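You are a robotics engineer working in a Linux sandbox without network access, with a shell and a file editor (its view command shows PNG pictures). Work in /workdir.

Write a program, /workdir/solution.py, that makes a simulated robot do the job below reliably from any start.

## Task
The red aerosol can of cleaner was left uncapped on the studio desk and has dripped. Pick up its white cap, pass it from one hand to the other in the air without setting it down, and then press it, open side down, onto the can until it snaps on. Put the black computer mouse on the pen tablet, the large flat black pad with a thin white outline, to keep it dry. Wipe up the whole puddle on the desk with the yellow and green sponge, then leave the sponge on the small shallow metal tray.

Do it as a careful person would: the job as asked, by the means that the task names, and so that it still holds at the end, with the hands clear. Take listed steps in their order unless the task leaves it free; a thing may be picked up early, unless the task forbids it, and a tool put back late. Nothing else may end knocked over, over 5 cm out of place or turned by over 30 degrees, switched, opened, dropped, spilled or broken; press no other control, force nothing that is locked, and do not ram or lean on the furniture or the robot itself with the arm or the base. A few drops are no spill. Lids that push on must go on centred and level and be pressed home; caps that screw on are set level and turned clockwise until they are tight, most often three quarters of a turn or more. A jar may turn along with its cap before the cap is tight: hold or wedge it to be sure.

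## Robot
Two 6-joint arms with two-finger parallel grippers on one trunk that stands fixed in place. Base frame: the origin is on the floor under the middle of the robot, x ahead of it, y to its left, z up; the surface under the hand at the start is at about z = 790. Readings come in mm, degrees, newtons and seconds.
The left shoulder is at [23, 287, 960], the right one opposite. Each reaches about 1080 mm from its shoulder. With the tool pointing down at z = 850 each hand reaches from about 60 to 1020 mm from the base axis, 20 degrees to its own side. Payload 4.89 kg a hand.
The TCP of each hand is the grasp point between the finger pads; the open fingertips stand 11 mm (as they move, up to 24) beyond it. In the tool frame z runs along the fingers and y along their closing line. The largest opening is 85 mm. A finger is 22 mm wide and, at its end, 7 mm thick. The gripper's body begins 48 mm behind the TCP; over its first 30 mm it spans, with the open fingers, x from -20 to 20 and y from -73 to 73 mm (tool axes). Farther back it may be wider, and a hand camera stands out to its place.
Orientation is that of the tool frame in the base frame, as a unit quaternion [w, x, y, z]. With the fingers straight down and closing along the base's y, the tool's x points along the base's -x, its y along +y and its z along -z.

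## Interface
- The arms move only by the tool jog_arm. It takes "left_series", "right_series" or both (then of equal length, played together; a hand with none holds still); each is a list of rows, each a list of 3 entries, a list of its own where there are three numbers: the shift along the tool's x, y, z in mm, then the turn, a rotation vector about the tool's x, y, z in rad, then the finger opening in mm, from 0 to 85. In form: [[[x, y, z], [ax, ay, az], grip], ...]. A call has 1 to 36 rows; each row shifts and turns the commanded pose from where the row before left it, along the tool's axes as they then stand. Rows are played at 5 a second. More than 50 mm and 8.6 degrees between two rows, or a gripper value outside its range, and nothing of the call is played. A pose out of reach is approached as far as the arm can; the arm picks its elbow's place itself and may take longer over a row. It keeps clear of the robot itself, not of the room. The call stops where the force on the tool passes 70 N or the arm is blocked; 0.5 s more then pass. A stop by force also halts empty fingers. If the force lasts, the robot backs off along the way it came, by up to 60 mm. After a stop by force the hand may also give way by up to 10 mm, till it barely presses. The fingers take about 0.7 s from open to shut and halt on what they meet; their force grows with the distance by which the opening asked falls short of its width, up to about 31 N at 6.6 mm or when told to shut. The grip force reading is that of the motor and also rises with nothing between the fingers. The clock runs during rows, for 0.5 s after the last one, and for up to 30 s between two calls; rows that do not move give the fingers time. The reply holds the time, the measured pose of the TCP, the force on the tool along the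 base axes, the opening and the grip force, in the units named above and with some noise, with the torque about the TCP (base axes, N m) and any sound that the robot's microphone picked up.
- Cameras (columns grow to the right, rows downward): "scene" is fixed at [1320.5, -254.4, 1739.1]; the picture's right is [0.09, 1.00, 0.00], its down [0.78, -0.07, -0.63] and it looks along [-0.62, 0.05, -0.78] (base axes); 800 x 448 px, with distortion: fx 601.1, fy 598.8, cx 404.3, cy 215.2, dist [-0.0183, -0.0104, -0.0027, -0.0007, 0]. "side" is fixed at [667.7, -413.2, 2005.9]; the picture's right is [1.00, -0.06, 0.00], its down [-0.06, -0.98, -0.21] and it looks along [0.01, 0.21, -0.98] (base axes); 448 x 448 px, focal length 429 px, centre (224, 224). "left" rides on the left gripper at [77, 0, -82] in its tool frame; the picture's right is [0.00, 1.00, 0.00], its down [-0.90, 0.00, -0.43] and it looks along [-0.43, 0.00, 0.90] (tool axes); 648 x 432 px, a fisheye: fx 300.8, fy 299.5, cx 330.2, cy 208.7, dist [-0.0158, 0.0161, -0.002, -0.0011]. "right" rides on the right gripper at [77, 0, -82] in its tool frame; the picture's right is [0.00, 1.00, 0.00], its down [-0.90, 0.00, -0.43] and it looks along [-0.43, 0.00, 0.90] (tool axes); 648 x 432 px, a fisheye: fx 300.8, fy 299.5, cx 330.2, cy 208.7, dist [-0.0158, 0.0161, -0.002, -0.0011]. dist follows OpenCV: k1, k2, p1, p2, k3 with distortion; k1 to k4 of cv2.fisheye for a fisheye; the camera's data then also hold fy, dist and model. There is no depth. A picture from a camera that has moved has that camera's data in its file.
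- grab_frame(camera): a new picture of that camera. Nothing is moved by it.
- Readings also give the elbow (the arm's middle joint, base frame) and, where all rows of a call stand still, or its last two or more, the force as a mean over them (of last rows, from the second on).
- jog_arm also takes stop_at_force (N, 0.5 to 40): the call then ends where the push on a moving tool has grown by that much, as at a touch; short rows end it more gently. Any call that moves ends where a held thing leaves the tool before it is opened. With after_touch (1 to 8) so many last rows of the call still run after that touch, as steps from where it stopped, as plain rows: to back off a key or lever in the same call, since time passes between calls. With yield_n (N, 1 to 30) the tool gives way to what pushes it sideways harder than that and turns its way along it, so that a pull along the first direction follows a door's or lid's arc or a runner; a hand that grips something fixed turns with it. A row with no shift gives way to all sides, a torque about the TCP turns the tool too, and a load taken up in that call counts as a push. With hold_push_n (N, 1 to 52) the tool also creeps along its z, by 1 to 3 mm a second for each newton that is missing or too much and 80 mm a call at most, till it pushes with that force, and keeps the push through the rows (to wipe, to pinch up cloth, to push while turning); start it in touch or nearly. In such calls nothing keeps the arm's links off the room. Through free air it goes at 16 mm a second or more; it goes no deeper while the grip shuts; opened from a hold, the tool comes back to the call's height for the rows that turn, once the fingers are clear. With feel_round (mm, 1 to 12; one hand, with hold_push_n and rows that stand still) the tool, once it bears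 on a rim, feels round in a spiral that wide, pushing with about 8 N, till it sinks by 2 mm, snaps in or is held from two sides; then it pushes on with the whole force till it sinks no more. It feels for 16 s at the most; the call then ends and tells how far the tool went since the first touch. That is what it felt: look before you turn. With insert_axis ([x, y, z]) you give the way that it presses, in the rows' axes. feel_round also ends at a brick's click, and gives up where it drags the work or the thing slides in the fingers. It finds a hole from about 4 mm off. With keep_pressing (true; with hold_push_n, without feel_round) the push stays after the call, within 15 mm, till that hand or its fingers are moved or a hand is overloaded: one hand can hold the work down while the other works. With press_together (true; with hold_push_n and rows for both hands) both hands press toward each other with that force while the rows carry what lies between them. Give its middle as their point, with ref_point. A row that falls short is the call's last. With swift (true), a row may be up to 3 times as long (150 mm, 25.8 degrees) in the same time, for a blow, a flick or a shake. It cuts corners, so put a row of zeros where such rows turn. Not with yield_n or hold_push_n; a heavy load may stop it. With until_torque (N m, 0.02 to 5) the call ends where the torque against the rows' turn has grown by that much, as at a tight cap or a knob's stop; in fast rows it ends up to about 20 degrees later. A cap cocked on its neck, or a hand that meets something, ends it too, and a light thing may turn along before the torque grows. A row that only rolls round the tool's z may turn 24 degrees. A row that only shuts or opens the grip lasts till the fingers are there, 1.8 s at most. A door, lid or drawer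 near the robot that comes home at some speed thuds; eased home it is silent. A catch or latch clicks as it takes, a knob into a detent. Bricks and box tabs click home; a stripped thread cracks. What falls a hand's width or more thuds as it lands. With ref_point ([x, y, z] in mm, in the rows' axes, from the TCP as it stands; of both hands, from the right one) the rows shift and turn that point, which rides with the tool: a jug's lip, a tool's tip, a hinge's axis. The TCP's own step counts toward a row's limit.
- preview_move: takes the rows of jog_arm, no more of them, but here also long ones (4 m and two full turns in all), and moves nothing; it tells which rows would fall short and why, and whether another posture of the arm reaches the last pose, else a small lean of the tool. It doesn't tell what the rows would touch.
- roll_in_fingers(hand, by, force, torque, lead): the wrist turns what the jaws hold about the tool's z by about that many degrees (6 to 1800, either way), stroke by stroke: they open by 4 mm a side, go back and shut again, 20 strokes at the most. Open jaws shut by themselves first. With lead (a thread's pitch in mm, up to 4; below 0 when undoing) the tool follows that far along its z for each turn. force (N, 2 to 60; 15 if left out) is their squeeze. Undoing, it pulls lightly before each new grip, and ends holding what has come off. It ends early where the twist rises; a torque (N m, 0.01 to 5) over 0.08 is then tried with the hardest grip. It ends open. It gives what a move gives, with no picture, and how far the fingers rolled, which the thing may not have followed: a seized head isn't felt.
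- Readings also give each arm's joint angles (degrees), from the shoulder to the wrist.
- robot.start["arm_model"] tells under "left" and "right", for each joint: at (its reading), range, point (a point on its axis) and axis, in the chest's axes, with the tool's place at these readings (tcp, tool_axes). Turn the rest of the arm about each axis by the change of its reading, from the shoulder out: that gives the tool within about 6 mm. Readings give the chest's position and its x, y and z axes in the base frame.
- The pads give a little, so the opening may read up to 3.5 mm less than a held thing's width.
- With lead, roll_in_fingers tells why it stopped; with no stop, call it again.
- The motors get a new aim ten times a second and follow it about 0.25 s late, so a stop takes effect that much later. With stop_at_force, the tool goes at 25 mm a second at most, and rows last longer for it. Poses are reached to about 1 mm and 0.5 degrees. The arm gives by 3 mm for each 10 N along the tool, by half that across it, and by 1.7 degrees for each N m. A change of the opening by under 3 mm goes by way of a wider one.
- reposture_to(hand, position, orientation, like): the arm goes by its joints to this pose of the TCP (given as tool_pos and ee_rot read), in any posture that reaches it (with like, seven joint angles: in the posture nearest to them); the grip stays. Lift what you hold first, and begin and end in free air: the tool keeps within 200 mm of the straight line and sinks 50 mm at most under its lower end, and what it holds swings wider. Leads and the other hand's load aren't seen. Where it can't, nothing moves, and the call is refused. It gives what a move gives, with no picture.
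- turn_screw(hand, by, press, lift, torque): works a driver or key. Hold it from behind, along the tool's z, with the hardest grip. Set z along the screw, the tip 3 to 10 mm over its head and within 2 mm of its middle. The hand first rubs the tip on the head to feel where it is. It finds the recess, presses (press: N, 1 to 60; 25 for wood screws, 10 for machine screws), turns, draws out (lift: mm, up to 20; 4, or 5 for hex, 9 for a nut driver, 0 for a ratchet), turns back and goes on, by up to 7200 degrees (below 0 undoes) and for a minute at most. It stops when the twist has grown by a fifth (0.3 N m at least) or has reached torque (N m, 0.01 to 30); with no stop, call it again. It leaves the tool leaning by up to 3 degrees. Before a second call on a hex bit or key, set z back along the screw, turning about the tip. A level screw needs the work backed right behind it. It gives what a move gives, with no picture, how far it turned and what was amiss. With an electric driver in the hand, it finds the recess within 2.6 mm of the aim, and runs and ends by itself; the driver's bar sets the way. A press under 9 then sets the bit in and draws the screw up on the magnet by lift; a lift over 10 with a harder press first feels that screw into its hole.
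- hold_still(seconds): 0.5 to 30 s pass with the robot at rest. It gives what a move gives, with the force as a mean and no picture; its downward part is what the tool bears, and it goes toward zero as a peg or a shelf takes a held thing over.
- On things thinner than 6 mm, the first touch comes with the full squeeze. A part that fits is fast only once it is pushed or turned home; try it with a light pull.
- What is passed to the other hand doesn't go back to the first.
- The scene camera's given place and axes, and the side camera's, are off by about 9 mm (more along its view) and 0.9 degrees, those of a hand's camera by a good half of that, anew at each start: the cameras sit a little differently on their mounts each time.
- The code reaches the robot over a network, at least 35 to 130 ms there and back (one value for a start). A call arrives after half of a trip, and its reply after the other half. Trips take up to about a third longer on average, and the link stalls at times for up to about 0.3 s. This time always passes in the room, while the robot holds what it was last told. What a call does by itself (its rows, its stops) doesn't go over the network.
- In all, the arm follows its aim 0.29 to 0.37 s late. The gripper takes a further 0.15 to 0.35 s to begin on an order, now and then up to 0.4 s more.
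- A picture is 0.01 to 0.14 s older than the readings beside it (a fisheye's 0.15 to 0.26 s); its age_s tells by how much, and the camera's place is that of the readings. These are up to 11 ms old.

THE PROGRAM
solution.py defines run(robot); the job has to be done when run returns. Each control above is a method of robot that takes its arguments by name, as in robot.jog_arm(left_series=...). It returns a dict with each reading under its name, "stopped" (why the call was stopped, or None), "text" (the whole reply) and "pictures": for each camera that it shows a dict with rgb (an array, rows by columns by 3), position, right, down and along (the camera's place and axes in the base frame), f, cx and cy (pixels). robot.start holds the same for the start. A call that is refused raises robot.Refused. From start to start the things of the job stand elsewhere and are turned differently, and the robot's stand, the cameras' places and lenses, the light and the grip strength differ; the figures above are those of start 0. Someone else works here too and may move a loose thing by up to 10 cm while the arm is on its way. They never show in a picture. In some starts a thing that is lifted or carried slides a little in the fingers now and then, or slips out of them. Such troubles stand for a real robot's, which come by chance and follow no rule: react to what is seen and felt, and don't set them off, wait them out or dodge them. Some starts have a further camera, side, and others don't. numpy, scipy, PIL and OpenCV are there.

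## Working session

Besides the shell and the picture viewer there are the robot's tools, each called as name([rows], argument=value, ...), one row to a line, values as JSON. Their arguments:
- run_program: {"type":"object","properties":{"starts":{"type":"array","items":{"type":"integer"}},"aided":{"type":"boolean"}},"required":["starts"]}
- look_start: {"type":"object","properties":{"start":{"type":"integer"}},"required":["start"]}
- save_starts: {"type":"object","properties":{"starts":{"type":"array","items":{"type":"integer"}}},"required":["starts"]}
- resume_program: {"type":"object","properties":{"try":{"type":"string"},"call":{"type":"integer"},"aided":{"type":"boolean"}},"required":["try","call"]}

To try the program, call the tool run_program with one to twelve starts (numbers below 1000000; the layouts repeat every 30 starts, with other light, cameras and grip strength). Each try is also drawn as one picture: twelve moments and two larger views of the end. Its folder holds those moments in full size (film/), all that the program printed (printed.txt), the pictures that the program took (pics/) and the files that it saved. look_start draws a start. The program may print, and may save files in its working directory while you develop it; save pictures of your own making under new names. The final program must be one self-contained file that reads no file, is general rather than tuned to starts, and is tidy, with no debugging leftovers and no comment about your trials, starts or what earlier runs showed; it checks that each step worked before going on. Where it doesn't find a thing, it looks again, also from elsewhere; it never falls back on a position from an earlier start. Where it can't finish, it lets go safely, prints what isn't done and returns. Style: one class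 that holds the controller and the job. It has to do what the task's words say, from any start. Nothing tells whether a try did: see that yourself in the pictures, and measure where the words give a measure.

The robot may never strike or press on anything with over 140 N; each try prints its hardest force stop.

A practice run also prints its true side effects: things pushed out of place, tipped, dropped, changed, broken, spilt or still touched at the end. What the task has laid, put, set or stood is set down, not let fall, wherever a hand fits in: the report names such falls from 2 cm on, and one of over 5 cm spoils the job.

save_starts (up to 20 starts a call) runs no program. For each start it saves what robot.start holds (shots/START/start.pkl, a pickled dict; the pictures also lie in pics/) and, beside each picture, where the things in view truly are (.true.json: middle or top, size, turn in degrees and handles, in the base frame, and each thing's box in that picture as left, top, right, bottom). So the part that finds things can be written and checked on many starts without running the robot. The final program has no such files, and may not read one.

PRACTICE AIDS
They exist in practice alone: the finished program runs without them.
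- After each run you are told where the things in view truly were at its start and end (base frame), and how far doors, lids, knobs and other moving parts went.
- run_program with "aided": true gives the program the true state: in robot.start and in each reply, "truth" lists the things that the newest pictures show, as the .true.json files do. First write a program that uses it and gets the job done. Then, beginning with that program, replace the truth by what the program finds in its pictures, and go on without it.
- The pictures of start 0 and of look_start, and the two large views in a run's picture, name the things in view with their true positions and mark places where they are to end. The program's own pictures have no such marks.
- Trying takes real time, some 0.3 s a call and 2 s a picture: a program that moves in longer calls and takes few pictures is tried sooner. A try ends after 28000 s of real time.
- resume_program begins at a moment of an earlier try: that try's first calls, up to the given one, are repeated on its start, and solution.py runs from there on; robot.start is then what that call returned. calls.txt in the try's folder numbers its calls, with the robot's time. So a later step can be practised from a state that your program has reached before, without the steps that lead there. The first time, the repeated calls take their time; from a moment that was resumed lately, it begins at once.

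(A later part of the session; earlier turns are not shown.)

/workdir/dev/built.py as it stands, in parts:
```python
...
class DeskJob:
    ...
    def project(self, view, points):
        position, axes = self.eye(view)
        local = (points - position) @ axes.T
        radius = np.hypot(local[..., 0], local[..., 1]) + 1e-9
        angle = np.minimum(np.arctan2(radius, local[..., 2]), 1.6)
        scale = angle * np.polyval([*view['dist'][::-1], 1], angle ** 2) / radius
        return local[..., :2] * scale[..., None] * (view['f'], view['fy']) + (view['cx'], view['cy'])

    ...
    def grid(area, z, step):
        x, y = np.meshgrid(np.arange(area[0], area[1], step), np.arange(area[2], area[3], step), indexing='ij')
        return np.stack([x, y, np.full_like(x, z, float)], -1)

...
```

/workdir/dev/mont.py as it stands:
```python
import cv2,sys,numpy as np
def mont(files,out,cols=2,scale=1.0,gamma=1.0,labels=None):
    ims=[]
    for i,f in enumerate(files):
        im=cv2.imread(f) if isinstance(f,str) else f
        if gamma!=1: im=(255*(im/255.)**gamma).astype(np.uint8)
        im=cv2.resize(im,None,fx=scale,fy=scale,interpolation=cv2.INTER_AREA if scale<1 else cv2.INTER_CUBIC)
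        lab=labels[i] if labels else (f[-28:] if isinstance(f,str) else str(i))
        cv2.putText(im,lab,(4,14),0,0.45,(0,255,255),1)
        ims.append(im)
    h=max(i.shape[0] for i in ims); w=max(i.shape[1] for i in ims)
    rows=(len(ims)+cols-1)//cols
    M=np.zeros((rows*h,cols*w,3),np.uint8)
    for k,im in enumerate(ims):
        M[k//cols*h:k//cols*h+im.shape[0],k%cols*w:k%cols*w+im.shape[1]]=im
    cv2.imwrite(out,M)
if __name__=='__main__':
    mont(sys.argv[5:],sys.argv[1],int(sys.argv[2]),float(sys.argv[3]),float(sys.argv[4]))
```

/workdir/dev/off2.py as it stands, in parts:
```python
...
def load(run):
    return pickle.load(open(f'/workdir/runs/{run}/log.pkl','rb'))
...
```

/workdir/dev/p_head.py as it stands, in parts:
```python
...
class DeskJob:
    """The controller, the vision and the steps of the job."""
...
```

```bash
cd /workdir; cat > dev/t_dry.py <<'EOF'
# top views of the desk before and after wiping, from the pictures of self-contained runs
import sys,glob,json,re,os; sys.path.insert(0,'/workdir/dev')
import numpy as np, cv2, built
from mont import mont
class R: start=None
j=built.DeskJob(R)
def view(f):
    c=json.load(open(f[:-4]+'.json')); hand=f[:-4].split('_')[-1]
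    v=dict(c,hand=hand,position=np.array(c['position']),axes=np.array([c[k] for k in('right','down','along')]),bgr=cv2.imread(f))
    return v
def top(v,area):
    g=j.grid(area,790.,1.25); p=j.project(v,g).astype(np.float32)
    im=cv2.remap(v['bgr'],p,None,cv2.INTER_CUBIC).astype(np.float32)
    m=np.median(im.reshape(-1,3),0); im=np.clip((im+8)/(m+8),0,3)
    return np.clip(110*im**1.3,0,255).astype(np.uint8)
ims=[];labs=[]
for run in sys.argv[1:]:
    d=f'/workdir/runs/{run}/'
    pics=sorted([f for f in glob.glob(d+'pics/*.png') if not os.path.basename(f).startswith('000')],key=lambda f:int(os.path.basename(f).split('_')[0]))
    ts=[float(l.split()[1]) for l in open(d+'calls.txt') if 'grab_frame' in l]
    txt=open(d+'printed.txt').read()
    m=re.search(r'([\d.]+) s: done: wipe',txt) or re.search(r'([\d.]+) s: the desk is not',txt)
    if not m: continue
    t=float(m.group(1)); k=max(i for i,x in enumerate(ts) if x<t+0.3)
    cap=[float(x) for x in re.search(r'cap is at \[(.*?)\]',txt).group(1).split()]
    area=(cap[0]-90,cap[0]+140,cap[1]+10,cap[1]+370)
    for i,l in((4,'before'),(k,'after')):
        ims.append(top(view(pics[i]),area)); labs.append(run[-3:]+' '+l)
mont(ims,'/workdir/dev/m1.png',4,1.0,1.0,labs)
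EOF
python3 dev/t_dry.py $(cd runs; ls -d 029_*)
```

```text
(no output)
```

View /workdir/dev/m1.png

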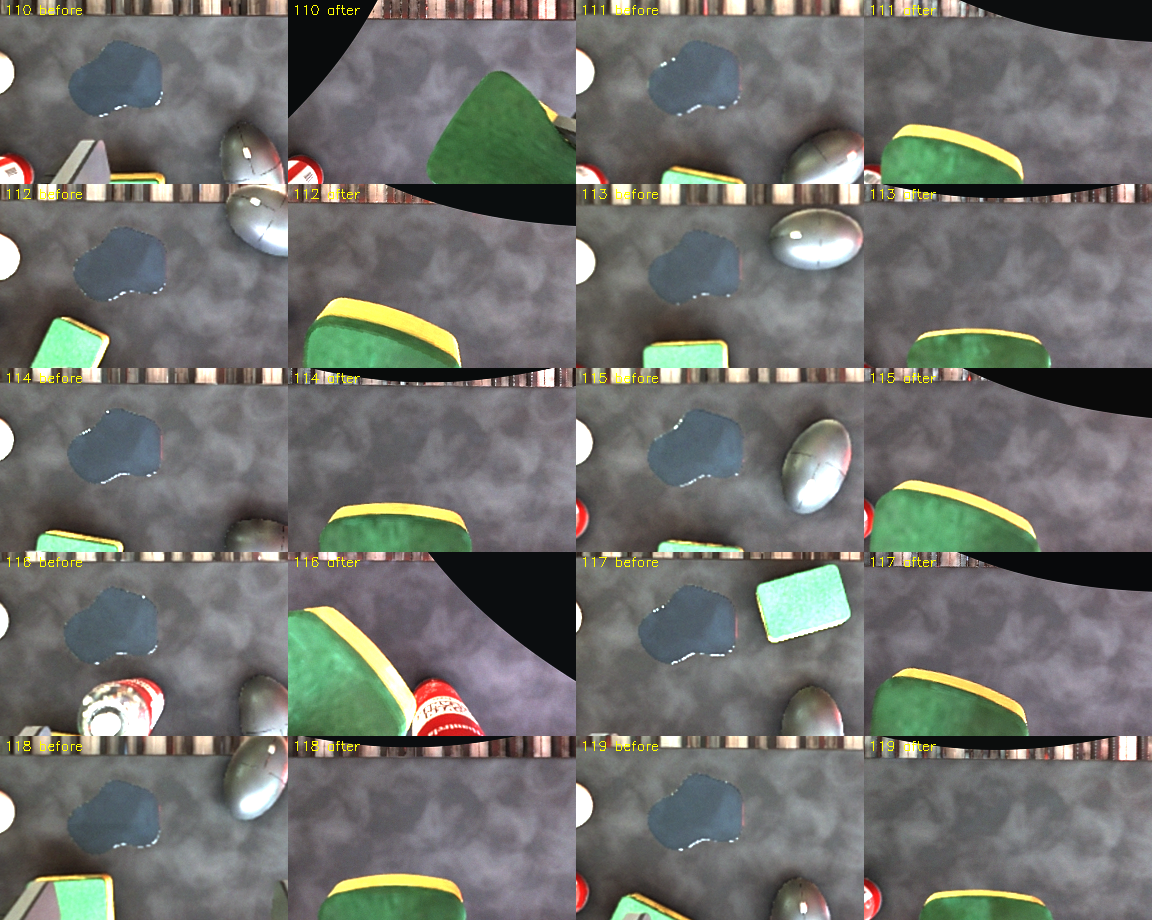

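run_program(starts=[146,130,120,121,122,123,124,125,126,127,128,129])

```text
start 146: the program ran to its end; ended at 438 s after 150 calls; force stops 0; side effects: none; picture: runs/030_start146/film.png
truly, at the start (base frame, mm): lid middle [580.0, -80.0, 816.0], turned -90.0 degrees; oven cleaner can middle [682.0, 114.0, 887.0], turned -87.0 degrees; computer mouse middle [710.0, 274.0, 811.0], turned -71.0 degrees; pen tablet middle [740.0, -390.0, 794.0], turned -87.0 degrees; bench sponge middle [755.0, 16.0, 806.0]; parts tray middle [557.0, -320.0, 797.0], turned 15.0 degrees; stage piano g sharp seven key middle [477.0, -253.0, 736.0], turned to -0.0 degrees (shut 0.0, open 3.0); stage piano a sharp seven key middle [477.0, -279.0, 736.0], turned to -0.0 degrees (shut 0.0, open 3.0); stage piano f sharp seven key middle [477.0, -227.0, 736.0], turned to -0.0 degrees (shut 0.0, open 3.0); stage piano d sharp seven key middle [477.0, -184.0, 736.0], turned to -0.0 degrees (shut 0.0, open 3.0); stage piano d sharp five key middle [477.0, 146.0, 736.0], turned to -0.0 degrees (shut 0.0, open 3.0); stage piano c sharp five key middle [477.0, 174.0, 736.0], turned to -0.0 degrees (shut 0.0, open 3.0); stage piano f sharp five key middle [477.0, 104.0, 736.0], turned to -0.0 degrees (shut 0.0, open 3.0); stage piano a sharp four key middle [477.0, 216.0, 736.0], turned to -0.0 degrees (shut 0.0, open 3.0); stage piano c sharp seven key middle [477.0, -156.0, 736.0], turned to -0.0 degrees (shut 0.0, open 3.0); stage piano g sharp five key middle [477.0, 77.0, 736.0], turned to -0.0 degrees (shut 0.0, open 3.0)
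truly, at the end (base frame, mm): lid middle [686.0, 113.0, 980.0], turned -59.0 degrees; oven cleaner can middle [686.0, 113.0, 887.0], turned -87.0 degrees; computer mouse middle [752.0, -388.0, 819.0], turned -120.0 degrees; pen tablet middle [740.0, -390.0, 794.0], turned -87.0 degrees; bench sponge middle [556.0, -319.0, 820.0]; parts tray middle [557.0, -320.0, 797.0], turned 15.0 degrees; stage piano f sharp three key middle [477.0, 434.0, 736.0], turned to -0.0 degrees (shut 0.0, open 3.0); stage piano g sharp three key middle [477.0, 408.0, 736.0], turned to -0.0 degrees (shut 0.0, open 3.0); wrist rest middle [615.0, 580.0, 798.0], turned -89.0 degrees; stage piano d sharp three key middle [477.0, 476.0, 736.0], turned to -0.0 degrees (shut 0.0, open 3.0); stage piano a sharp three key middle [477.0, 381.0, 736.0], turned to -0.0 degrees (shut 0.0, open 3.0); stage piano c sharp three key middle [477.0, 504.0, 736.0], turned to -0.0 degrees (shut 0.0, open 3.0); stage piano g three key middle [440.0, 420.0, 728.0], turned to -0.0 degrees (shut 0.0, open 3.0); stage piano f three key middle [440.0, 446.0, 728.0], turned to -0.0 degrees (shut 0.0, open 3.0); stage piano e three key middle [441.0, 465.0, 728.0], turned to -0.0 degrees (shut 0.0, open 3.0); stage piano a three key middle [440.0, 395.0, 728.0], turned to -0.0 degrees (shut 0.0, open 3.0)
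truly, parts that move: stage piano g sharp seven key turns from 0 (shut) to 3 (open) degrees: -0 at the start, -0 to -0 on the way, -0 at the end; stage piano a sharp seven key turns from 0 (shut) to 3 (open) degrees: -0 at the start, -0 to -0 on the way, -0 at the end; stage piano f sharp seven key turns from 0 (shut) to 3 (open) degrees: -0 at the start, -0 to -0 on the way, -0 at the end; stage piano d sharp seven key turns from 0 (shut) to 3 (open) degrees: -0 at the start, -0 to -0 on the way, -0 at the end; stage piano d sharp five key turns from 0 (shut) to 3 (open) degrees: -0 at the start, -0 to -0 on the way, -0 at the end; stage piano c sharp five key turns from 0 (shut) to 3 (open) degrees: -0 at the start, -0 to -0 on the way, -0 at the end; stage piano f sharp five key turns from 0 (shut) to 3 (open) degrees: -0 at the start, -0 to -0 on the way, -0 at the end; stage piano a sharp four key turns from 0 (shut) to 3 (open) degrees: -0 at the start, -0 to -0 on the way, -0 at the end
  20.8 s: the can is at [681. 115.]
  20.8 s: the tablet is at [ 751. -388.]
  20.8 s: the tray is at [ 558. -318.]
  20.8 s: the cap is at [580. -79.]
  20.8 s: the mouse is at [709. 275.]
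  20.8 s: the sponge is at [755.  18.]
  82.7 s: the cap is passed from the left hand to the right
 106.0 s: the cap has snapped on
 110.2 s: done: press the cap onto the can
 164.3 s: the mouse has shifted in the fingers or touched something
 166.9 s: the mouse is set down at [ 658. -108.]
 171.1 s: the mouse is now at [ 637. -102.]
 221.0 s: the mouse is set down at [ 752. -387.]
 230.5 s: done: put the mouse on the tablet
 277.8 s: the sponge is drawn into the open
 367.6 s: the desk is not yet seen to be dry at [625.  43.]
 398.7 s: done: wipe up the puddle
 421.5 s: the sponge is set down at [ 559. -319.]
 431.4 s: done: put the sponge on the tray
The job is done.

start 130: the program ran to its end; ended at 360 s after 127 calls; force stops 0; side effects: none; picture: runs/030_start130/film.png
truly, at the start (base frame, mm): lid middle [530.0, -80.0, 816.0], turned -90.0 degrees; oven cleaner can middle [617.0, -72.0, 887.0], turned 6.0 degrees; computer mouse middle [472.0, 273.0, 811.0], turned 87.0 degrees; pen tablet middle [690.0, -390.0, 794.0], turned -87.0 degrees; bench sponge middle [662.0, 21.0, 806.0]; parts tray middle [504.0, -225.0, 797.0], turned -5.0 degrees; workstation g five key middle [827.0, 130.0, 854.0], turned to -0.0 degrees (shut 0.0, open 3.0); workstation f five key middle [828.0, 155.0, 854.0], turned to -0.0 degrees (shut 0.0, open 3.0); workstation a five key middle [827.0, 105.0, 854.0], turned to -0.0 degrees (shut 0.0, open 3.0); workstation e five key middle [829.0, 174.0, 854.0], turned to -0.0 degrees (shut 0.0, open 3.0); workstation b five key middle [828.0, 80.0, 854.0], turned to -0.0 degrees (shut 0.0, open 3.0); workstation d five key middle [829.0, 200.0, 854.0], turned to -0.0 degrees (shut 0.0, open 3.0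); workstation c six key middle [829.0, 61.0, 854.0], turned to -0.0 degrees (shut 0.0, open 3.0); workstation c five key middle [829.0, 226.0, 854.0], turned to -0.0 degrees (shut 0.0, open 3.0); workstation d six key middle [829.0, 36.0, 854.0], turned to -0.0 degrees (shut 0.0, open 3.0); workstation b four key middle [828.0, 245.0, 854.0], turned to -0.0 degrees (shut 0.0, open 3.0)
truly, at the end (base frame, mm): lid middle [616.0, -70.0, 980.0], turned -128.0 degrees; oven cleaner can middle [616.0, -70.0, 887.0], turned 6.0 degrees; computer mouse middle [699.0, -392.0, 819.0], turned 86.0 degrees; pen tablet middle [690.0, -390.0, 794.0], turned -87.0 degrees; bench sponge middle [503.0, -225.0, 820.0]; parts tray middle [504.0, -225.0, 797.0], turned -5.0 degrees; wrist rest middle [565.0, 580.0, 798.0], turned -89.0 degrees; stage piano f sharp three key middle [427.0, 434.0, 736.0], turned to -0.0 degrees (shut 0.0, open 3.0); stage piano g sharp three key middle [427.0, 408.0, 736.0], turned to -0.0 degrees (shut 0.0, open 3.0); stage piano d sharp three key middle [427.0, 476.0, 736.0], turned to -0.0 degrees (shut 0.0, open 3.0); stage piano a sharp three key middle [427.0, 381.0, 736.0], turned to -0.0 degrees (shut 0.0, open 3.0); stage piano c sharp three key middle [427.0, 504.0, 736.0], turned to -0.0 degrees (shut 0.0, open 3.0); stage piano c sharp four key middle [427.0, 339.0, 736.0], turned to -0.0 degrees (shut 0.0, open 3.0); stage piano g three key middle [390.0, 420.0, 728.0], turned to -0.0 degrees (shut 0.0, open 3.0); stage piano f three key middle [390.0, 446.0, 728.0], turned to -0.0 degrees (shut 0.0, open 3.0); stage piano e three key middle [391.0, 465.0, 728.0], turned to -0.0 degrees (shut 0.0, open 3.0)
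truly, parts that move: workstation g five key turns from 0 (shut) to 3 (open) degrees: -0 at the start, -0 to -0 on the way, -0 at the end; workstation f five key turns from 0 (shut) to 3 (open) degrees: -0 at the start, -0 to -0 on the way, -0 at the end; workstation a five key turns from 0 (shut) to 3 (open) degrees: -0 at the start, -0 to -0 on the way, -0 at the end; workstation e five key turns from 0 (shut) to 3 (open) degrees: -0 at the start, -0 to -0 on the way, -0 at the end; workstation b five key turns from 0 (shut) to 3 (open) degrees: -0 at the start, -0 to -0 on the way, -0 at the end; workstation d five key turns from 0 (shut) to 3 (open) degrees: -0 at the start, -0 to -0 on the way, -0 at the end; workstation c six key turns from 0 (shut) to 3 (open) degrees: -0 at the start, -0 to -0 on the way, -0 at the end; workstation c five key turns from 0 (shut) to 3 (open) degrees: -0 at the start, -0 to -0 on the way, -0 at the end
  21.9 s: the can is at [618. -72.]
  21.9 s: the tablet is at [ 701. -391.]
  21.9 s: the tray is at [ 505. -227.]
  21.9 s: the cap is at [531. -81.]
  21.9 s: the mouse is at [473. 273.]
  21.9 s: the sponge is at [663.  21.]
  86.4 s: the cap is passed from the left hand to the right
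 103.0 s: the cap has snapped on
 107.2 s: done: press the cap onto the can
 142.5 s: the mouse is now at [546. 268.]
 190.6 s: the mouse is set down at [ 699. -392.]
 201.2 s: done: put the mouse on the tablet
 309.7 s: done: wipe up the puddle
 334.1 s: the sponge is set down at [ 505. -226.]
 353.1 s: done: put the sponge on the tray
The job is done.

start 120: the program ran to its end; ended at 374 s after 130 calls; force stops 0; side effects: none; picture: runs/030_start120/film.png
truly, at the start (base frame, mm): lid middle [630.0, -130.0, 816.0], turned -90.0 degrees; oven cleaner can middle [773.0, -84.0, 887.0], turned -177.0 degrees; computer mouse middle [572.0, 170.0, 811.0], turned 3.0 degrees; pen tablet middle [790.0, -440.0, 794.0], turned -87.0 degrees; bench sponge middle [771.0, 183.0, 806.0]; parts tray middle [590.0, -433.0, 797.0], turned -71.0 degrees; stage piano c sharp five key middle [527.0, 124.0, 736.0], turned to -0.0 degrees (shut 0.0, open 3.0); stage piano d sharp five key middle [527.0, 96.0, 736.0], turned to -0.0 degrees (shut 0.0, open 3.0); stage piano a sharp four key middle [527.0, 166.0, 736.0], turned to -0.0 degrees (shut 0.0, open 3.0); stage piano g sharp four key middle [527.0, 193.0, 736.0], turned to -0.0 degrees (shut 0.0, open 3.0); stage piano f sharp five key middle [527.0, 54.0, 736.0], turned to -0.0 degrees (shut 0.0, open 3.0); stage piano f sharp seven key middle [527.0, -277.0, 736.0], turned to -0.0 degrees (shut 0.0, open 3.0); stage piano g sharp seven key middle [527.0, -303.0, 736.0], turned to -0.0 degrees (shut 0.0, open 3.0); stage piano f sharp four key middle [527.0, 219.0, 736.0], turned to -0.0 degrees (shut 0.0, open 3.0); stage piano c five key middle [491.0, 136.0, 728.0], turned to -0.0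 degrees (shut 0.0, open 3.0); stage piano d five key middle [492.0, 110.0, 728.0], turned to -0.0 degrees (shut 0.0, open 3.0)
truly, at the end (base frame, mm): lid middle [771.0, -83.0, 980.0], turned -84.0 degrees; oven cleaner can middle [771.0, -83.0, 887.0], turned -177.0 degrees; computer mouse middle [799.0, -441.0, 819.0], turned -60.0 degrees; pen tablet middle [790.0, -440.0, 794.0], turned -87.0 degrees; bench sponge middle [589.0, -432.0, 820.0]; parts tray middle [590.0, -433.0, 797.0], turned -71.0 degrees; stage piano d sharp three key middle [527.0, 426.0, 736.0], turned to -0.0 degrees (shut 0.0, open 3.0); stage piano c sharp three key middle [527.0, 454.0, 736.0], turned to -0.0 degrees (shut 0.0, open 3.0); stage piano d three key middle [492.0, 440.0, 728.0], turned to -0.0 degrees (shut 0.0, open 3.0); stage piano e three key middle [491.0, 415.0, 728.0], turned to -0.0 degrees (shut 0.0, open 3.0); stage piano f sharp three key middle [527.0, 384.0, 736.0], turned to -0.0 degrees (shut 0.0, open 3.0); wrist rest middle [665.0, 530.0, 798.0], turned -89.0 degrees; stage piano f three key middle [490.0, 396.0, 728.0], turned to -0.0 degrees (shut 0.0, open 3.0); stage piano c three key middle [491.0, 466.0, 728.0], turned to -0.0 degrees (shut 0.0, open 3.0); stage piano a sharp two key middle [527.0, 497.0, 736.0], turned to -0.0 degrees (shut 0.0, open 3.0); stage piano b two key middle [490.0, 485.0, 728.0], turned to -0.0 degrees (shut 0.0, open 3.0)
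truly, parts that move: stage piano c sharp five key turns from 0 (shut) to 3 (open) degrees: -0 at the start, -0 to -0 on the way, -0 at the end; stage piano d sharp five key turns from 0 (shut) to 3 (open) degrees: -0 at the start, -0 to -0 on the way, -0 at the end; stage piano a sharp four key turns from 0 (shut) to 3 (open) degrees: -0 at the start, -0 to -0 on the way, -0 at the end; stage piano g sharp four key turns from 0 (shut) to 3 (open) degrees: -0 at the start, -0 to -0 on the way, -0 at the end; stage piano f sharp five key turns from 0 (shut) to 3 (open) degrees: -0 at the start, -0 to -0 on the way, -0 at the end; stage piano f sharp seven key turns from 0 (shut) to 3 (open) degrees: -0 at the start, -0 to -0 on the way, -0 at the end; stage piano g sharp seven key turns from 0 (shut) to 3 (open) degrees: -0 at the start, -0 to -0 on the way, -0 at the end; stage piano f sharp four key turns from 0 (shut) to 3 (open) degrees: -0 at the start, -0 to -0 on the way, -0 at the end
  20.3 s: the can is at [773. -85.]
  20.3 s: the tablet is at [ 799. -441.]
  20.3 s: the tray is at [ 589. -433.]
  20.3 s: the cap is at [ 630. -130.]
  20.3 s: the mouse is at [573. 170.]
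  20.3 s: the sponge is at [772. 183.]
  80.7 s: the cap is passed from the left hand to the right
  98.5 s: the cap has snapped on
 102.4 s: done: press the cap onto the can
 169.8 s: the mouse is set down at [ 799. -441.]
 178.7 s: done: put the mouse on the tablet
 287.6 s: done: wipe up the puddle
 311.1 s: the sponge is set down at [ 610. -163.]
 361.2 s: the sponge is set down at [ 589. -433.]
 370.5 s: done: put the sponge on the tray
The job is done.

start 121: the program ran to its end; ended at 383 s after 125 calls; force stops 0; side effects: none; picture: runs/030_start121/film.png
truly, at the start (base frame, mm): lid middle [630.0, -80.0, 816.0], turned -90.0 degrees; oven cleaner can middle [748.0, -89.0, 887.0], turned 5.0 degrees; computer mouse middle [777.0, 228.0, 811.0], turned -180.0 degrees; pen tablet middle [790.0, -390.0, 794.0], turned -87.0 degrees; bench sponge middle [783.0, 28.0, 806.0]; parts tray middle [612.0, -369.0, 797.0], turned 8.0 degrees; stage piano c sharp five key middle [527.0, 174.0, 736.0], turned to -0.0 degrees (shut 0.0, open 3.0); stage piano a sharp four key middle [527.0, 216.0, 736.0], turned to -0.0 degrees (shut 0.0, open 3.0); stage piano d sharp five key middle [527.0, 146.0, 736.0], turned to -0.0 degrees (shut 0.0, open 3.0)
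truly, at the end (base frame, mm): lid middle [745.0, -86.0, 980.0], turned -104.0 degrees; oven cleaner can middle [745.0, -86.0, 887.0], turned 5.0 degrees; computer mouse middle [800.0, -389.0, 819.0], turned 149.0 degrees; pen tablet middle [790.0, -390.0, 794.0], turned -87.0 degrees; bench sponge middle [611.0, -368.0, 820.0]; parts tray middle [612.0, -369.0, 797.0], turned 8.0 degrees; stage piano f sharp three key middle [527.0, 434.0, 736.0], turned to -0.0 degrees (shut 0.0, open 3.0); stage piano g sharp three key middle [527.0, 408.0, 736.0], turned to -0.0 degrees (shut 0.0, open 3.0); stage piano g three key middle [489.0, 420.0, 728.0], turned to -0.0 degrees (shut 0.0, open 3.0); stage piano f three key middle [490.0, 446.0, 728.0], turned to -0.0 degrees (shut 0.0, open 3.0); stage piano d sharp three key middle [527.0, 477.0, 736.0], turned to -0.0 degrees (shut 0.0, open 3.0); stage piano a sharp three key middle [527.0, 381.0, 736.0], turned to -0.0 degrees (shut 0.0, open 3.0); stage piano a three key middle [489.0, 395.0, 728.0], turned to -0.0 degrees (shut 0.0, open 3.0); stage piano e three key middle [491.0, 465.0, 728.0], turned to -0.0 degrees (shut 0.0, open 3.0); stage piano b three key middle [490.0, 370.0, 728.0], turned to -0.0 degrees (shut 0.0, open 3.0); stage piano d three key middle [492.0, 491.0, 728.0], turned to -0.0 degrees (shut 0.0, open 3.0)
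truly, parts that move: stage piano c sharp five key turns from 0 (shut) to 3 (open) degrees: -0 at the start, -0 to -0 on the way, -0 at the end; stage piano a sharp four key turns from 0 (shut) to 3 (open) degrees: -0 at the start, -0 to -0 on the way, -0 at the end; stage piano d sharp five key turns from 0 (shut) to 3 (open) degrees: -0 at the start, -0 to -0 on the way, -0 at the end; stage piano g sharp seven key turns from 0 (shut) to 3 (open) degrees: -0 at the start, -0 to -0 on the way, -0 at the end; stage piano f sharp seven key turns from 0 (shut) to 3 (open) degrees: -0 at the start, -0 to -0 on the way, -0 at the end; stage piano a sharp seven key turns from 0 (shut) to 3 (open) degrees: -0 at the start, -0 to -0 on the way, -0 at the end; stage piano d sharp seven key turns from 0 (shut) to 3 (open) degrees: -0 at the start, -0 to -0 on the way, -0 at the end; stage piano c sharp seven key turns from 0 (shut) to 3 (open) degrees: -0 at the start, -0 to -0 on the way, -0 at the end
  21.2 s: the can is at [748. -89.]
  21.2 s: the tablet is at [ 800. -390.]
  21.2 s: the tray is at [ 612. -369.]
  21.2 s: the cap is at [630. -81.]
  21.2 s: the mouse is at [778. 227.]
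  21.2 s: the sponge is at [783.  27.]
  81.8 s: the cap is passed from the left hand to the right
 105.4 s: the cap has snapped on
 109.6 s: done: press the cap onto the can
 143.9 s: the mouse is now at [713. 253.]
 201.7 s: the mouse is set down at [ 800. -390.]
 210.8 s: done: put the mouse on the tablet
 256.9 s: the sponge is drawn into the open
 339.3 s: done: wipe up the puddle
 367.8 s: the sponge is set down at [ 610. -369.]
 377.1 s: done: put the sponge on the tray
The job is done.

start 122: the program ran to its end; ended at 393 s after 130 calls; force stops 0; side effects: none; picture: runs/030_start122/film.png
truly, at the start (base frame, mm): lid middle [530.0, -80.0, 816.0], turned -90.0 degrees; oven cleaner can middle [673.0, -48.0, 887.0], turned -159.0 degrees; computer mouse middle [611.0, 277.0, 811.0], turned 172.0 degrees; pen tablet middle [690.0, -390.0, 794.0], turned -87.0 degrees; bench sponge middle [675.0, 92.0, 806.0]; parts tray middle [490.0, -436.0, 797.0], turned -9.0 degrees; workstation f five key middle [828.0, 155.0, 854.0], turned to -0.0 degrees (shut 0.0, open 3.0); workstation e five key middle [829.0, 174.0, 854.0], turned to -0.0 degrees (shut 0.0, open 3.0); workstation d five key middle [829.0, 200.0, 854.0], turned to -0.0 degrees (shut 0.0, open 3.0); workstation g five key middle [827.0, 130.0, 854.0], turned to -0.0 degrees (shut 0.0, open 3.0); workstation c five key middle [829.0, 226.0, 854.0], turned to -0.0 degrees (shut 0.0, open 3.0); workstation a five key middle [827.0, 105.0, 854.0], turned to -0.0 degrees (shut 0.0, open 3.0); workstation b four key middle [828.0, 245.0, 854.0], turned to -0.0 degrees (shut 0.0, open 3.0); stage piano c sharp five key middle [427.0, 174.0, 736.0], turned to -0.0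 degrees (shut 0.0, open 3.0); stage piano d sharp five key middle [427.0, 146.0, 736.0], turned to -0.0 degrees (shut 0.0, open 3.0); stage piano a sharp four key middle [427.0, 216.0, 736.0], turned to -0.0 degrees (shut 0.0, open 3.0)
truly, at the end (base frame, mm): lid middle [671.0, -46.0, 980.0], turned -78.0 degrees; oven cleaner can middle [671.0, -46.0, 887.0], turned -159.0 degrees; computer mouse middle [699.0, -388.0, 819.0], turned 151.0 degrees; pen tablet middle [690.0, -390.0, 794.0], turned -87.0 degrees; bench sponge middle [489.0, -434.0, 820.0]; parts tray middle [490.0, -436.0, 797.0], turned -9.0 degrees; wrist rest middle [565.0, 580.0, 798.0], turned -89.0 degrees; stage piano f sharp three key middle [427.0, 434.0, 736.0], turned to -0.0 degrees (shut 0.0, open 3.0); stage piano g sharp three key middle [427.0, 408.0, 736.0], turned to -0.0 degrees (shut 0.0, open 3.0); stage piano d sharp three key middle [427.0, 476.0, 736.0], turned to -0.0 degrees (shut 0.0, open 3.0); stage piano a sharp three key middle [427.0, 381.0, 736.0], turned to -0.0 degrees (shut 0.0, open 3.0); stage piano c sharp three key middle [427.0, 504.0, 736.0], turned to -0.0 degrees (shut 0.0, open 3.0); stage piano c sharp four key middle [427.0, 339.0, 736.0], turned to -0.0 degrees (shut 0.0, open 3.0); stage piano g three key middle [390.0, 420.0, 728.0], turned to -0.0 degrees (shut 0.0, open 3.0); stage piano f three key middle [390.0, 446.0, 728.0], turned to -0.0 degrees (shut 0.0, open 3.0); stage piano e three key middle [391.0, 465.0, 728.0], turned to -0.0 degrees (shut 0.0, open 3.0)
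truly, parts that move: workstation f five key turns from 0 (shut) to 3 (open) degrees: -0 at the start, -0 to -0 on the way, -0 at the end; workstation e five key turns from 0 (shut) to 3 (open) degrees: -0 at the start, -0 to -0 on the way, -0 at the end; workstation d five key turns from 0 (shut) to 3 (open) degrees: -0 at the start, -0 to -0 on the way, -0 at the end; workstation g five key turns from 0 (shut) to 3 (open) degrees: -0 at the start, -0 to -0 on the way, -0 at the end; workstation c five key turns from 0 (shut) to 3 (open) degrees: -0 at the start, -0 to -0 on the way, -0 at the end; workstation a five key turns from 0 (shut) to 3 (open) degrees: -0 at the start, -0 to -0 on the way, -0 at the end; workstation b four key turns from 0 (shut) to 3 (open) degrees: -0 at the start, -0 to -0 on the way, -0 at the end; stage piano c sharp five key turns from 0 (shut) to 3 (open) degrees: -0 at the start, -0 to -0 on the way, -0 at the end
  21.5 s: the can is at [673. -47.]
  21.5 s: the tablet is at [ 699. -388.]
  21.5 s: the tray is at [ 490. -435.]
  21.5 s: the cap is at [530. -79.]
  21.5 s: the mouse is at [611. 278.]
  21.5 s: the sponge is at [675.  93.]
  83.2 s: the cap is passed from the left hand to the right
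 104.9 s: the cap has snapped on
 109.2 s: done: press the cap onto the can
 183.1 s: the mouse is set down at [ 700. -388.]
 192.1 s: done: put the mouse on the tablet
 303.6 s: done: wipe up the puddle
 325.5 s: the sponge is set down at [ 509. -109.]
 377.5 s: the sponge is set down at [ 489. -434.]
 387.5 s: done: put the sponge on the tray
The job is done.

start 123: the program ran to its end; ended at 392 s after 138 calls; force stops 0; side effects: none; picture: runs/030_start123/film.png
truly, at the start (base frame, mm): lid middle [680.0, -80.0, 816.0], turned -90.0 degrees; oven cleaner can middle [780.0, -83.0, 887.0], turned -129.0 degrees; computer mouse middle [653.0, 225.0, 811.0], turned 63.0 degrees; pen tablet middle [840.0, -390.0, 794.0], turned -87.0 degrees; bench sponge middle [820.0, 60.0, 806.0]; parts tray middle [606.0, -406.0, 797.0], turned -84.0 degrees; stage piano a sharp four key middle [577.0, 216.0, 736.0], turned to -0.0 degrees (shut 0.0, open 3.0); stage piano g sharp four key middle [577.0, 243.0, 736.0], turned to -0.0 degrees (shut 0.0, open 3.0); stage piano c sharp five key middle [577.0, 174.0, 736.0], turned to -0.0 degrees (shut 0.0, open 3.0); stage piano f sharp four key middle [577.0, 269.0, 736.0], turned to -0.0 degrees (shut 0.0, open 3.0); stage piano d sharp five key middle [577.0, 146.0, 736.0], turned to -0.0 degrees (shut 0.0, open 3.0); stage piano b four key middle [540.0, 205.0, 728.0], turned to -0.0 degrees (shut 0.0, open 3.0); stage piano a four key middle [539.0, 230.0, 728.0], turned to -0.0 degrees (shut 0.0, open 3.0); stage piano c five key middle [541.0, 186.0, 728.0], turned to -0.0 degrees (shut 0.0, open 3.0); stage piano g four key middle [539.0, 255.0, 728.0], turned to -0.0 degrees (shut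 0.0, open 3.0); stage piano d sharp four key middle [577.0, 311.0, 736.0], turned to -0.0 degrees (shut 0.0, open 3.0)
truly, at the end (base frame, mm): lid middle [778.0, -84.0, 980.0], turned -122.0 degrees; oven cleaner can middle [778.0, -84.0, 887.0], turned -128.0 degrees; computer mouse middle [853.0, -389.0, 819.0], turned 62.0 degrees; pen tablet middle [840.0, -390.0, 794.0], turned -87.0 degrees; bench sponge middle [605.0, -405.0, 820.0]; parts tray middle [606.0, -406.0, 797.0], turned -84.0 degrees; stage piano g three key middle [539.0, 420.0, 728.0], turned to -0.0 degrees (shut 0.0, open 3.0); stage piano f three key middle [540.0, 446.0, 728.0], turned to -0.0 degrees (shut 0.0, open 3.0); stage piano a three key middle [539.0, 395.0, 728.0], turned to -0.0 degrees (shut 0.0, open 3.0); stage piano e three key middle [541.0, 465.0, 728.0], turned to -0.0 degrees (shut 0.0, open 3.0); stage piano f sharp three key middle [577.0, 434.0, 736.0], turned to -0.0 degrees (shut 0.0, open 3.0); stage piano g sharp three key middle [577.0, 408.0, 736.0], turned to -0.0 degrees (shut 0.0, open 3.0); stage piano b three key middle [540.0, 370.0, 728.0], turned to -0.0 degrees (shut 0.0, open 3.0); stage piano d three key middle [542.0, 491.0, 728.0], turned to -0.0 degrees (shut 0.0, open 3.0); stage piano d sharp three key middle [577.0, 477.0, 736.0], turned to -0.0 degrees (shut 0.0, open 3.0); stage piano a sharp three key middle [577.0, 381.0, 736.0], turned to -0.0 degrees (shut 0.0, open 3.0)
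truly, parts that move: stage piano a sharp four key turns from 0 (shut) to 3 (open) degrees: -0 at the start, -0 to -0 on the way, -0 at the end; stage piano g sharp four key turns from 0 (shut) to 3 (open) degrees: -0 at the start, -0 to -0 on the way, -0 at the end; stage piano c sharp five key turns from 0 (shut) to 3 (open) degrees: -0 at the start, -0 to -0 on the way, -0 at the end; stage piano f sharp four key turns from 0 (shut) to 3 (open) degrees: -0 at the start, -0 to -0 on the way, -0 at the end; stage piano d sharp five key turns from 0 (shut) to 3 (open) degrees: -0 at the start, -0 to -0 on the way, -0 at the end; stage piano b four key turns from 0 (shut) to 3 (open) degrees: -0 at the start, -0 to -0 on the way, -0 at the end; stage piano a four key turns from 0 (shut) to 3 (open) degrees: -0 at the start, -0 to -0 on the way, -0 at the end; stage piano c five key turns from 0 (shut) to 3 (open) degrees: -0 at the start, -0 to -0 on the way, -0 at the end
  22.7 s: the can is at [781. -82.]
  22.7 s: the tablet is at [ 851. -390.]
  22.7 s: the tray is at [ 607. -406.]
  22.7 s: the cap is at [681. -80.]
  22.7 s: the mouse is at [653. 226.]
  22.7 s: the sponge is at [821.  61.]
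  85.9 s: the cap is passed from the left hand to the right
 109.1 s: the cap has snapped on
 114.3 s: done: press the cap onto the can
 184.6 s: the mouse is set down at [ 853. -389.]
 198.0 s: done: put the mouse on the tablet
 309.1 s: done: wipe up the puddle
 329.4 s: the sponge is set down at [ 660. -108.]
 378.9 s: the sponge is set down at [ 605. -405.]
 388.3 s: done: put the sponge on the tray
The job is done.

start 124: the program ran to its end; ended at 404 s after 140 calls; force stops 0; side effects: none; picture: runs/030_start124/film.png
truly, at the start (base frame, mm): lid middle [580.0, -80.0, 816.0], turned -90.0 degrees; oven cleaner can middle [718.0, -56.0, 887.0], turned 8.0 degrees; computer mouse middle [544.0, 224.0, 811.0], turned 39.0 degrees; pen tablet middle [740.0, -390.0, 794.0], turned -87.0 degrees; bench sponge middle [701.0, 96.0, 806.0]; parts tray middle [509.0, -255.0, 797.0], turned 113.0 degrees
truly, at the end (base frame, mm): lid middle [717.0, -54.0, 980.0], turned -81.0 degrees; oven cleaner can middle [717.0, -54.0, 887.0], turned 8.0 degrees; computer mouse middle [752.0, -390.0, 819.0], turned -61.0 degrees; pen tablet middle [740.0, -390.0, 794.0], turned -87.0 degrees; bench sponge middle [508.0, -255.0, 820.0]; parts tray middle [509.0, -255.0, 797.0], turned 113.0 degrees; stage piano f sharp three key middle [477.0, 434.0, 736.0], turned to -0.0 degrees (shut 0.0, open 3.0); stage piano g sharp three key middle [477.0, 408.0, 736.0], turned to -0.0 degrees (shut 0.0, open 3.0); wrist rest middle [615.0, 580.0, 798.0], turned -89.0 degrees; stage piano d sharp three key middle [477.0, 476.0, 736.0], turned to -0.0 degrees (shut 0.0, open 3.0); stage piano a sharp three key middle [477.0, 381.0, 736.0], turned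 to -0.0 degrees (shut 0.0, open 3.0); stage piano c sharp three key middle [477.0, 504.0, 736.0], turned to -0.0 degrees (shut 0.0, open 3.0); stage piano g three key middle [440.0, 420.0, 728.0], turned to -0.0 degrees (shut 0.0, open 3.0); stage piano f three key middle [440.0, 446.0, 728.0], turned to -0.0 degrees (shut 0.0, open 3.0); stage piano e three key middle [441.0, 465.0, 728.0], turned to -0.0 degrees (shut 0.0, open 3.0); stage piano a three key middle [440.0, 395.0, 728.0], turned to -0.0 degrees (shut 0.0, open 3.0)
truly, parts that move: clip launcher track one pan knob turns from 0 (shut) to 270 (open) degrees: 135 at the start, 135 to 135 on the way, 135 at the end; clip launcher track two pan knob turns from 0 (shut) to 270 (open) degrees: 135 at the start, 135 to 135 on the way, 135 at the end; clip launcher track three pan knob turns from 0 (shut) to 270 (open) degrees: 135 at the start, 135 to 135 on the way, 135 at the end; clip launcher track four pan knob turns from 0 (shut) to 270 (open) degrees: 135 at the start, 135 to 135 on the way, 135 at the end; workstation c seven key turns from 0 (shut) to 3 (open) degrees: -0 at the start, -0 to -0 on the way, -0 at the end; workstation b six key turns from 0 (shut) to 3 (open) degrees: -0 at the start, -0 to -0 on the way, -0 at the end; clip launcher track five pan knob turns from 0 (shut) to 270 (open) degrees: 135 at the start, 135 to 135 on the way, 135 at the end; workstation a six key turns from 0 (shut) to 3 (open) degrees: -0 at the start, -0 to -0 on the way, -0 at the end
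  20.6 s: the can is at [718. -56.]
  20.6 s: the tablet is at [ 750. -390.]
  20.6 s: the tray is at [ 509. -255.]
  20.6 s: the cap is at [580. -80.]
  20.6 s: the mouse is at [544. 224.]
  20.6 s: the sponge is at [701.  96.]
  82.9 s: the cap is passed from the left hand to the right
 103.8 s: the cap has snapped on
 107.8 s: done: press the cap onto the can
 162.0 s: the mouse slipped out of the right hand
 168.1 s: the mouse is now at [545. 129.]
 198.3 s: the mouse has shifted in the fingers or touched something
 201.1 s: the mouse is set down at [ 587. -138.]
 205.1 s: the mouse is now at [ 592. -115.]
 247.8 s: the mouse is set down at [ 750. -391.]
 257.1 s: done: put the mouse on the tablet
 352.1 s: done: wipe up the puddle
 380.4 s: the sponge is set down at [ 509. -256.]
 397.0 s: done: put the sponge on the tray
The job is done.

start 125: the program ran to its end; ended at 360 s after 118 calls; force stops 0; side effects: none; picture: runs/030_start125/film.png
truly, at the start (base frame, mm): lid middle [630.0, -80.0, 816.0], turned -90.0 degrees; oven cleaner can middle [732.0, -87.0, 887.0], turned -82.0 degrees; computer mouse middle [651.0, 238.0, 811.0], turned -84.0 degrees; pen tablet middle [790.0, -390.0, 794.0], turned -87.0 degrees; bench sponge middle [801.0, 92.0, 806.0]; parts tray middle [612.0, -363.0, 797.0], turned -105.0 degrees; stage piano a sharp seven key middle [527.0, -279.0, 736.0], turned to -0.0 degrees (shut 0.0, open 3.0); stage piano g sharp seven key middle [527.0, -253.0, 736.0], turned to -0.0 degrees (shut 0.0, open 3.0); stage piano f sharp seven key middle [527.0, -227.0, 736.0], turned to -0.0 degrees (shut 0.0, open 3.0); stage piano c eight key middle [500.0, -312.0, 728.0], turned to -0.0 degrees (shut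 0.0, open 3.0); stage piano b seven key middle [490.0, -291.0, 728.0], turned to -0.0 degrees (shut 0.0, open 3.0); stage piano a seven key middle [489.0, -266.0, 728.0], turned to -0.0 degrees (shut 0.0, open 3.0); stage piano g seven key middle [489.0, -240.0, 728.0], turned to -0.0 degrees (shut 0.0, open 3.0); stage piano d sharp seven key middle [527.0, -184.0, 736.0], turned to -0.0 degrees (shut 0.0, open 3.0); stage piano f seven key middle [490.0, -215.0, 728.0], turned to -0.0 degrees (shut 0.0, open 3.0); stage piano e seven key middle [491.0, -196.0, 728.0], turned to -0.0 degrees (shut 0.0, open 3.0)
truly, at the end (base frame, mm): lid middle [733.0, -89.0, 980.0], turned -98.0 degrees; oven cleaner can middle [733.0, -89.0, 887.0], turned -82.0 degrees; computer mouse middle [798.0, -390.0, 819.0], turned -91.0 degrees; pen tablet middle [790.0, -390.0, 794.0], turned -87.0 degrees; bench sponge middle [613.0, -364.0, 820.0]; parts tray middle [612.0, -363.0, 797.0], turned -105.0 degrees; stage piano f sharp three key middle [527.0, 434.0, 736.0], turned to -0.0 degrees (shut 0.0, open 3.0); stage piano g sharp three key middle [527.0, 408.0, 736.0], turned to -0.0 degrees (shut 0.0, open 3.0); stage piano g three key middle [490.0, 420.0, 728.0], turned to -0.0 degrees (shut 0.0, open 3.0); stage piano f three key middle [490.0, 446.0, 728.0], turned to -0.0 degrees (shut 0.0, open 3.0); stage piano d sharp three key middle [527.0, 476.0, 736.0], turned to -0.0 degrees (shut 0.0, open 3.0); stage piano a sharp three key middle [527.0, 381.0, 736.0], turned to -0.0 degrees (shut 0.0, open 3.0); stage piano a three key middle [490.0, 395.0, 728.0], turned to -0.0 degrees (shut 0.0, open 3.0); stage piano e three key middle [491.0, 465.0, 728.0], turned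 to -0.0 degrees (shut 0.0, open 3.0); stage piano b three key middle [490.0, 370.0, 728.0], turned to -0.0 degrees (shut 0.0, open 3.0); stage piano d three key middle [492.0, 490.0, 728.0], turned to -0.0 degrees (shut 0.0, open 3.0)
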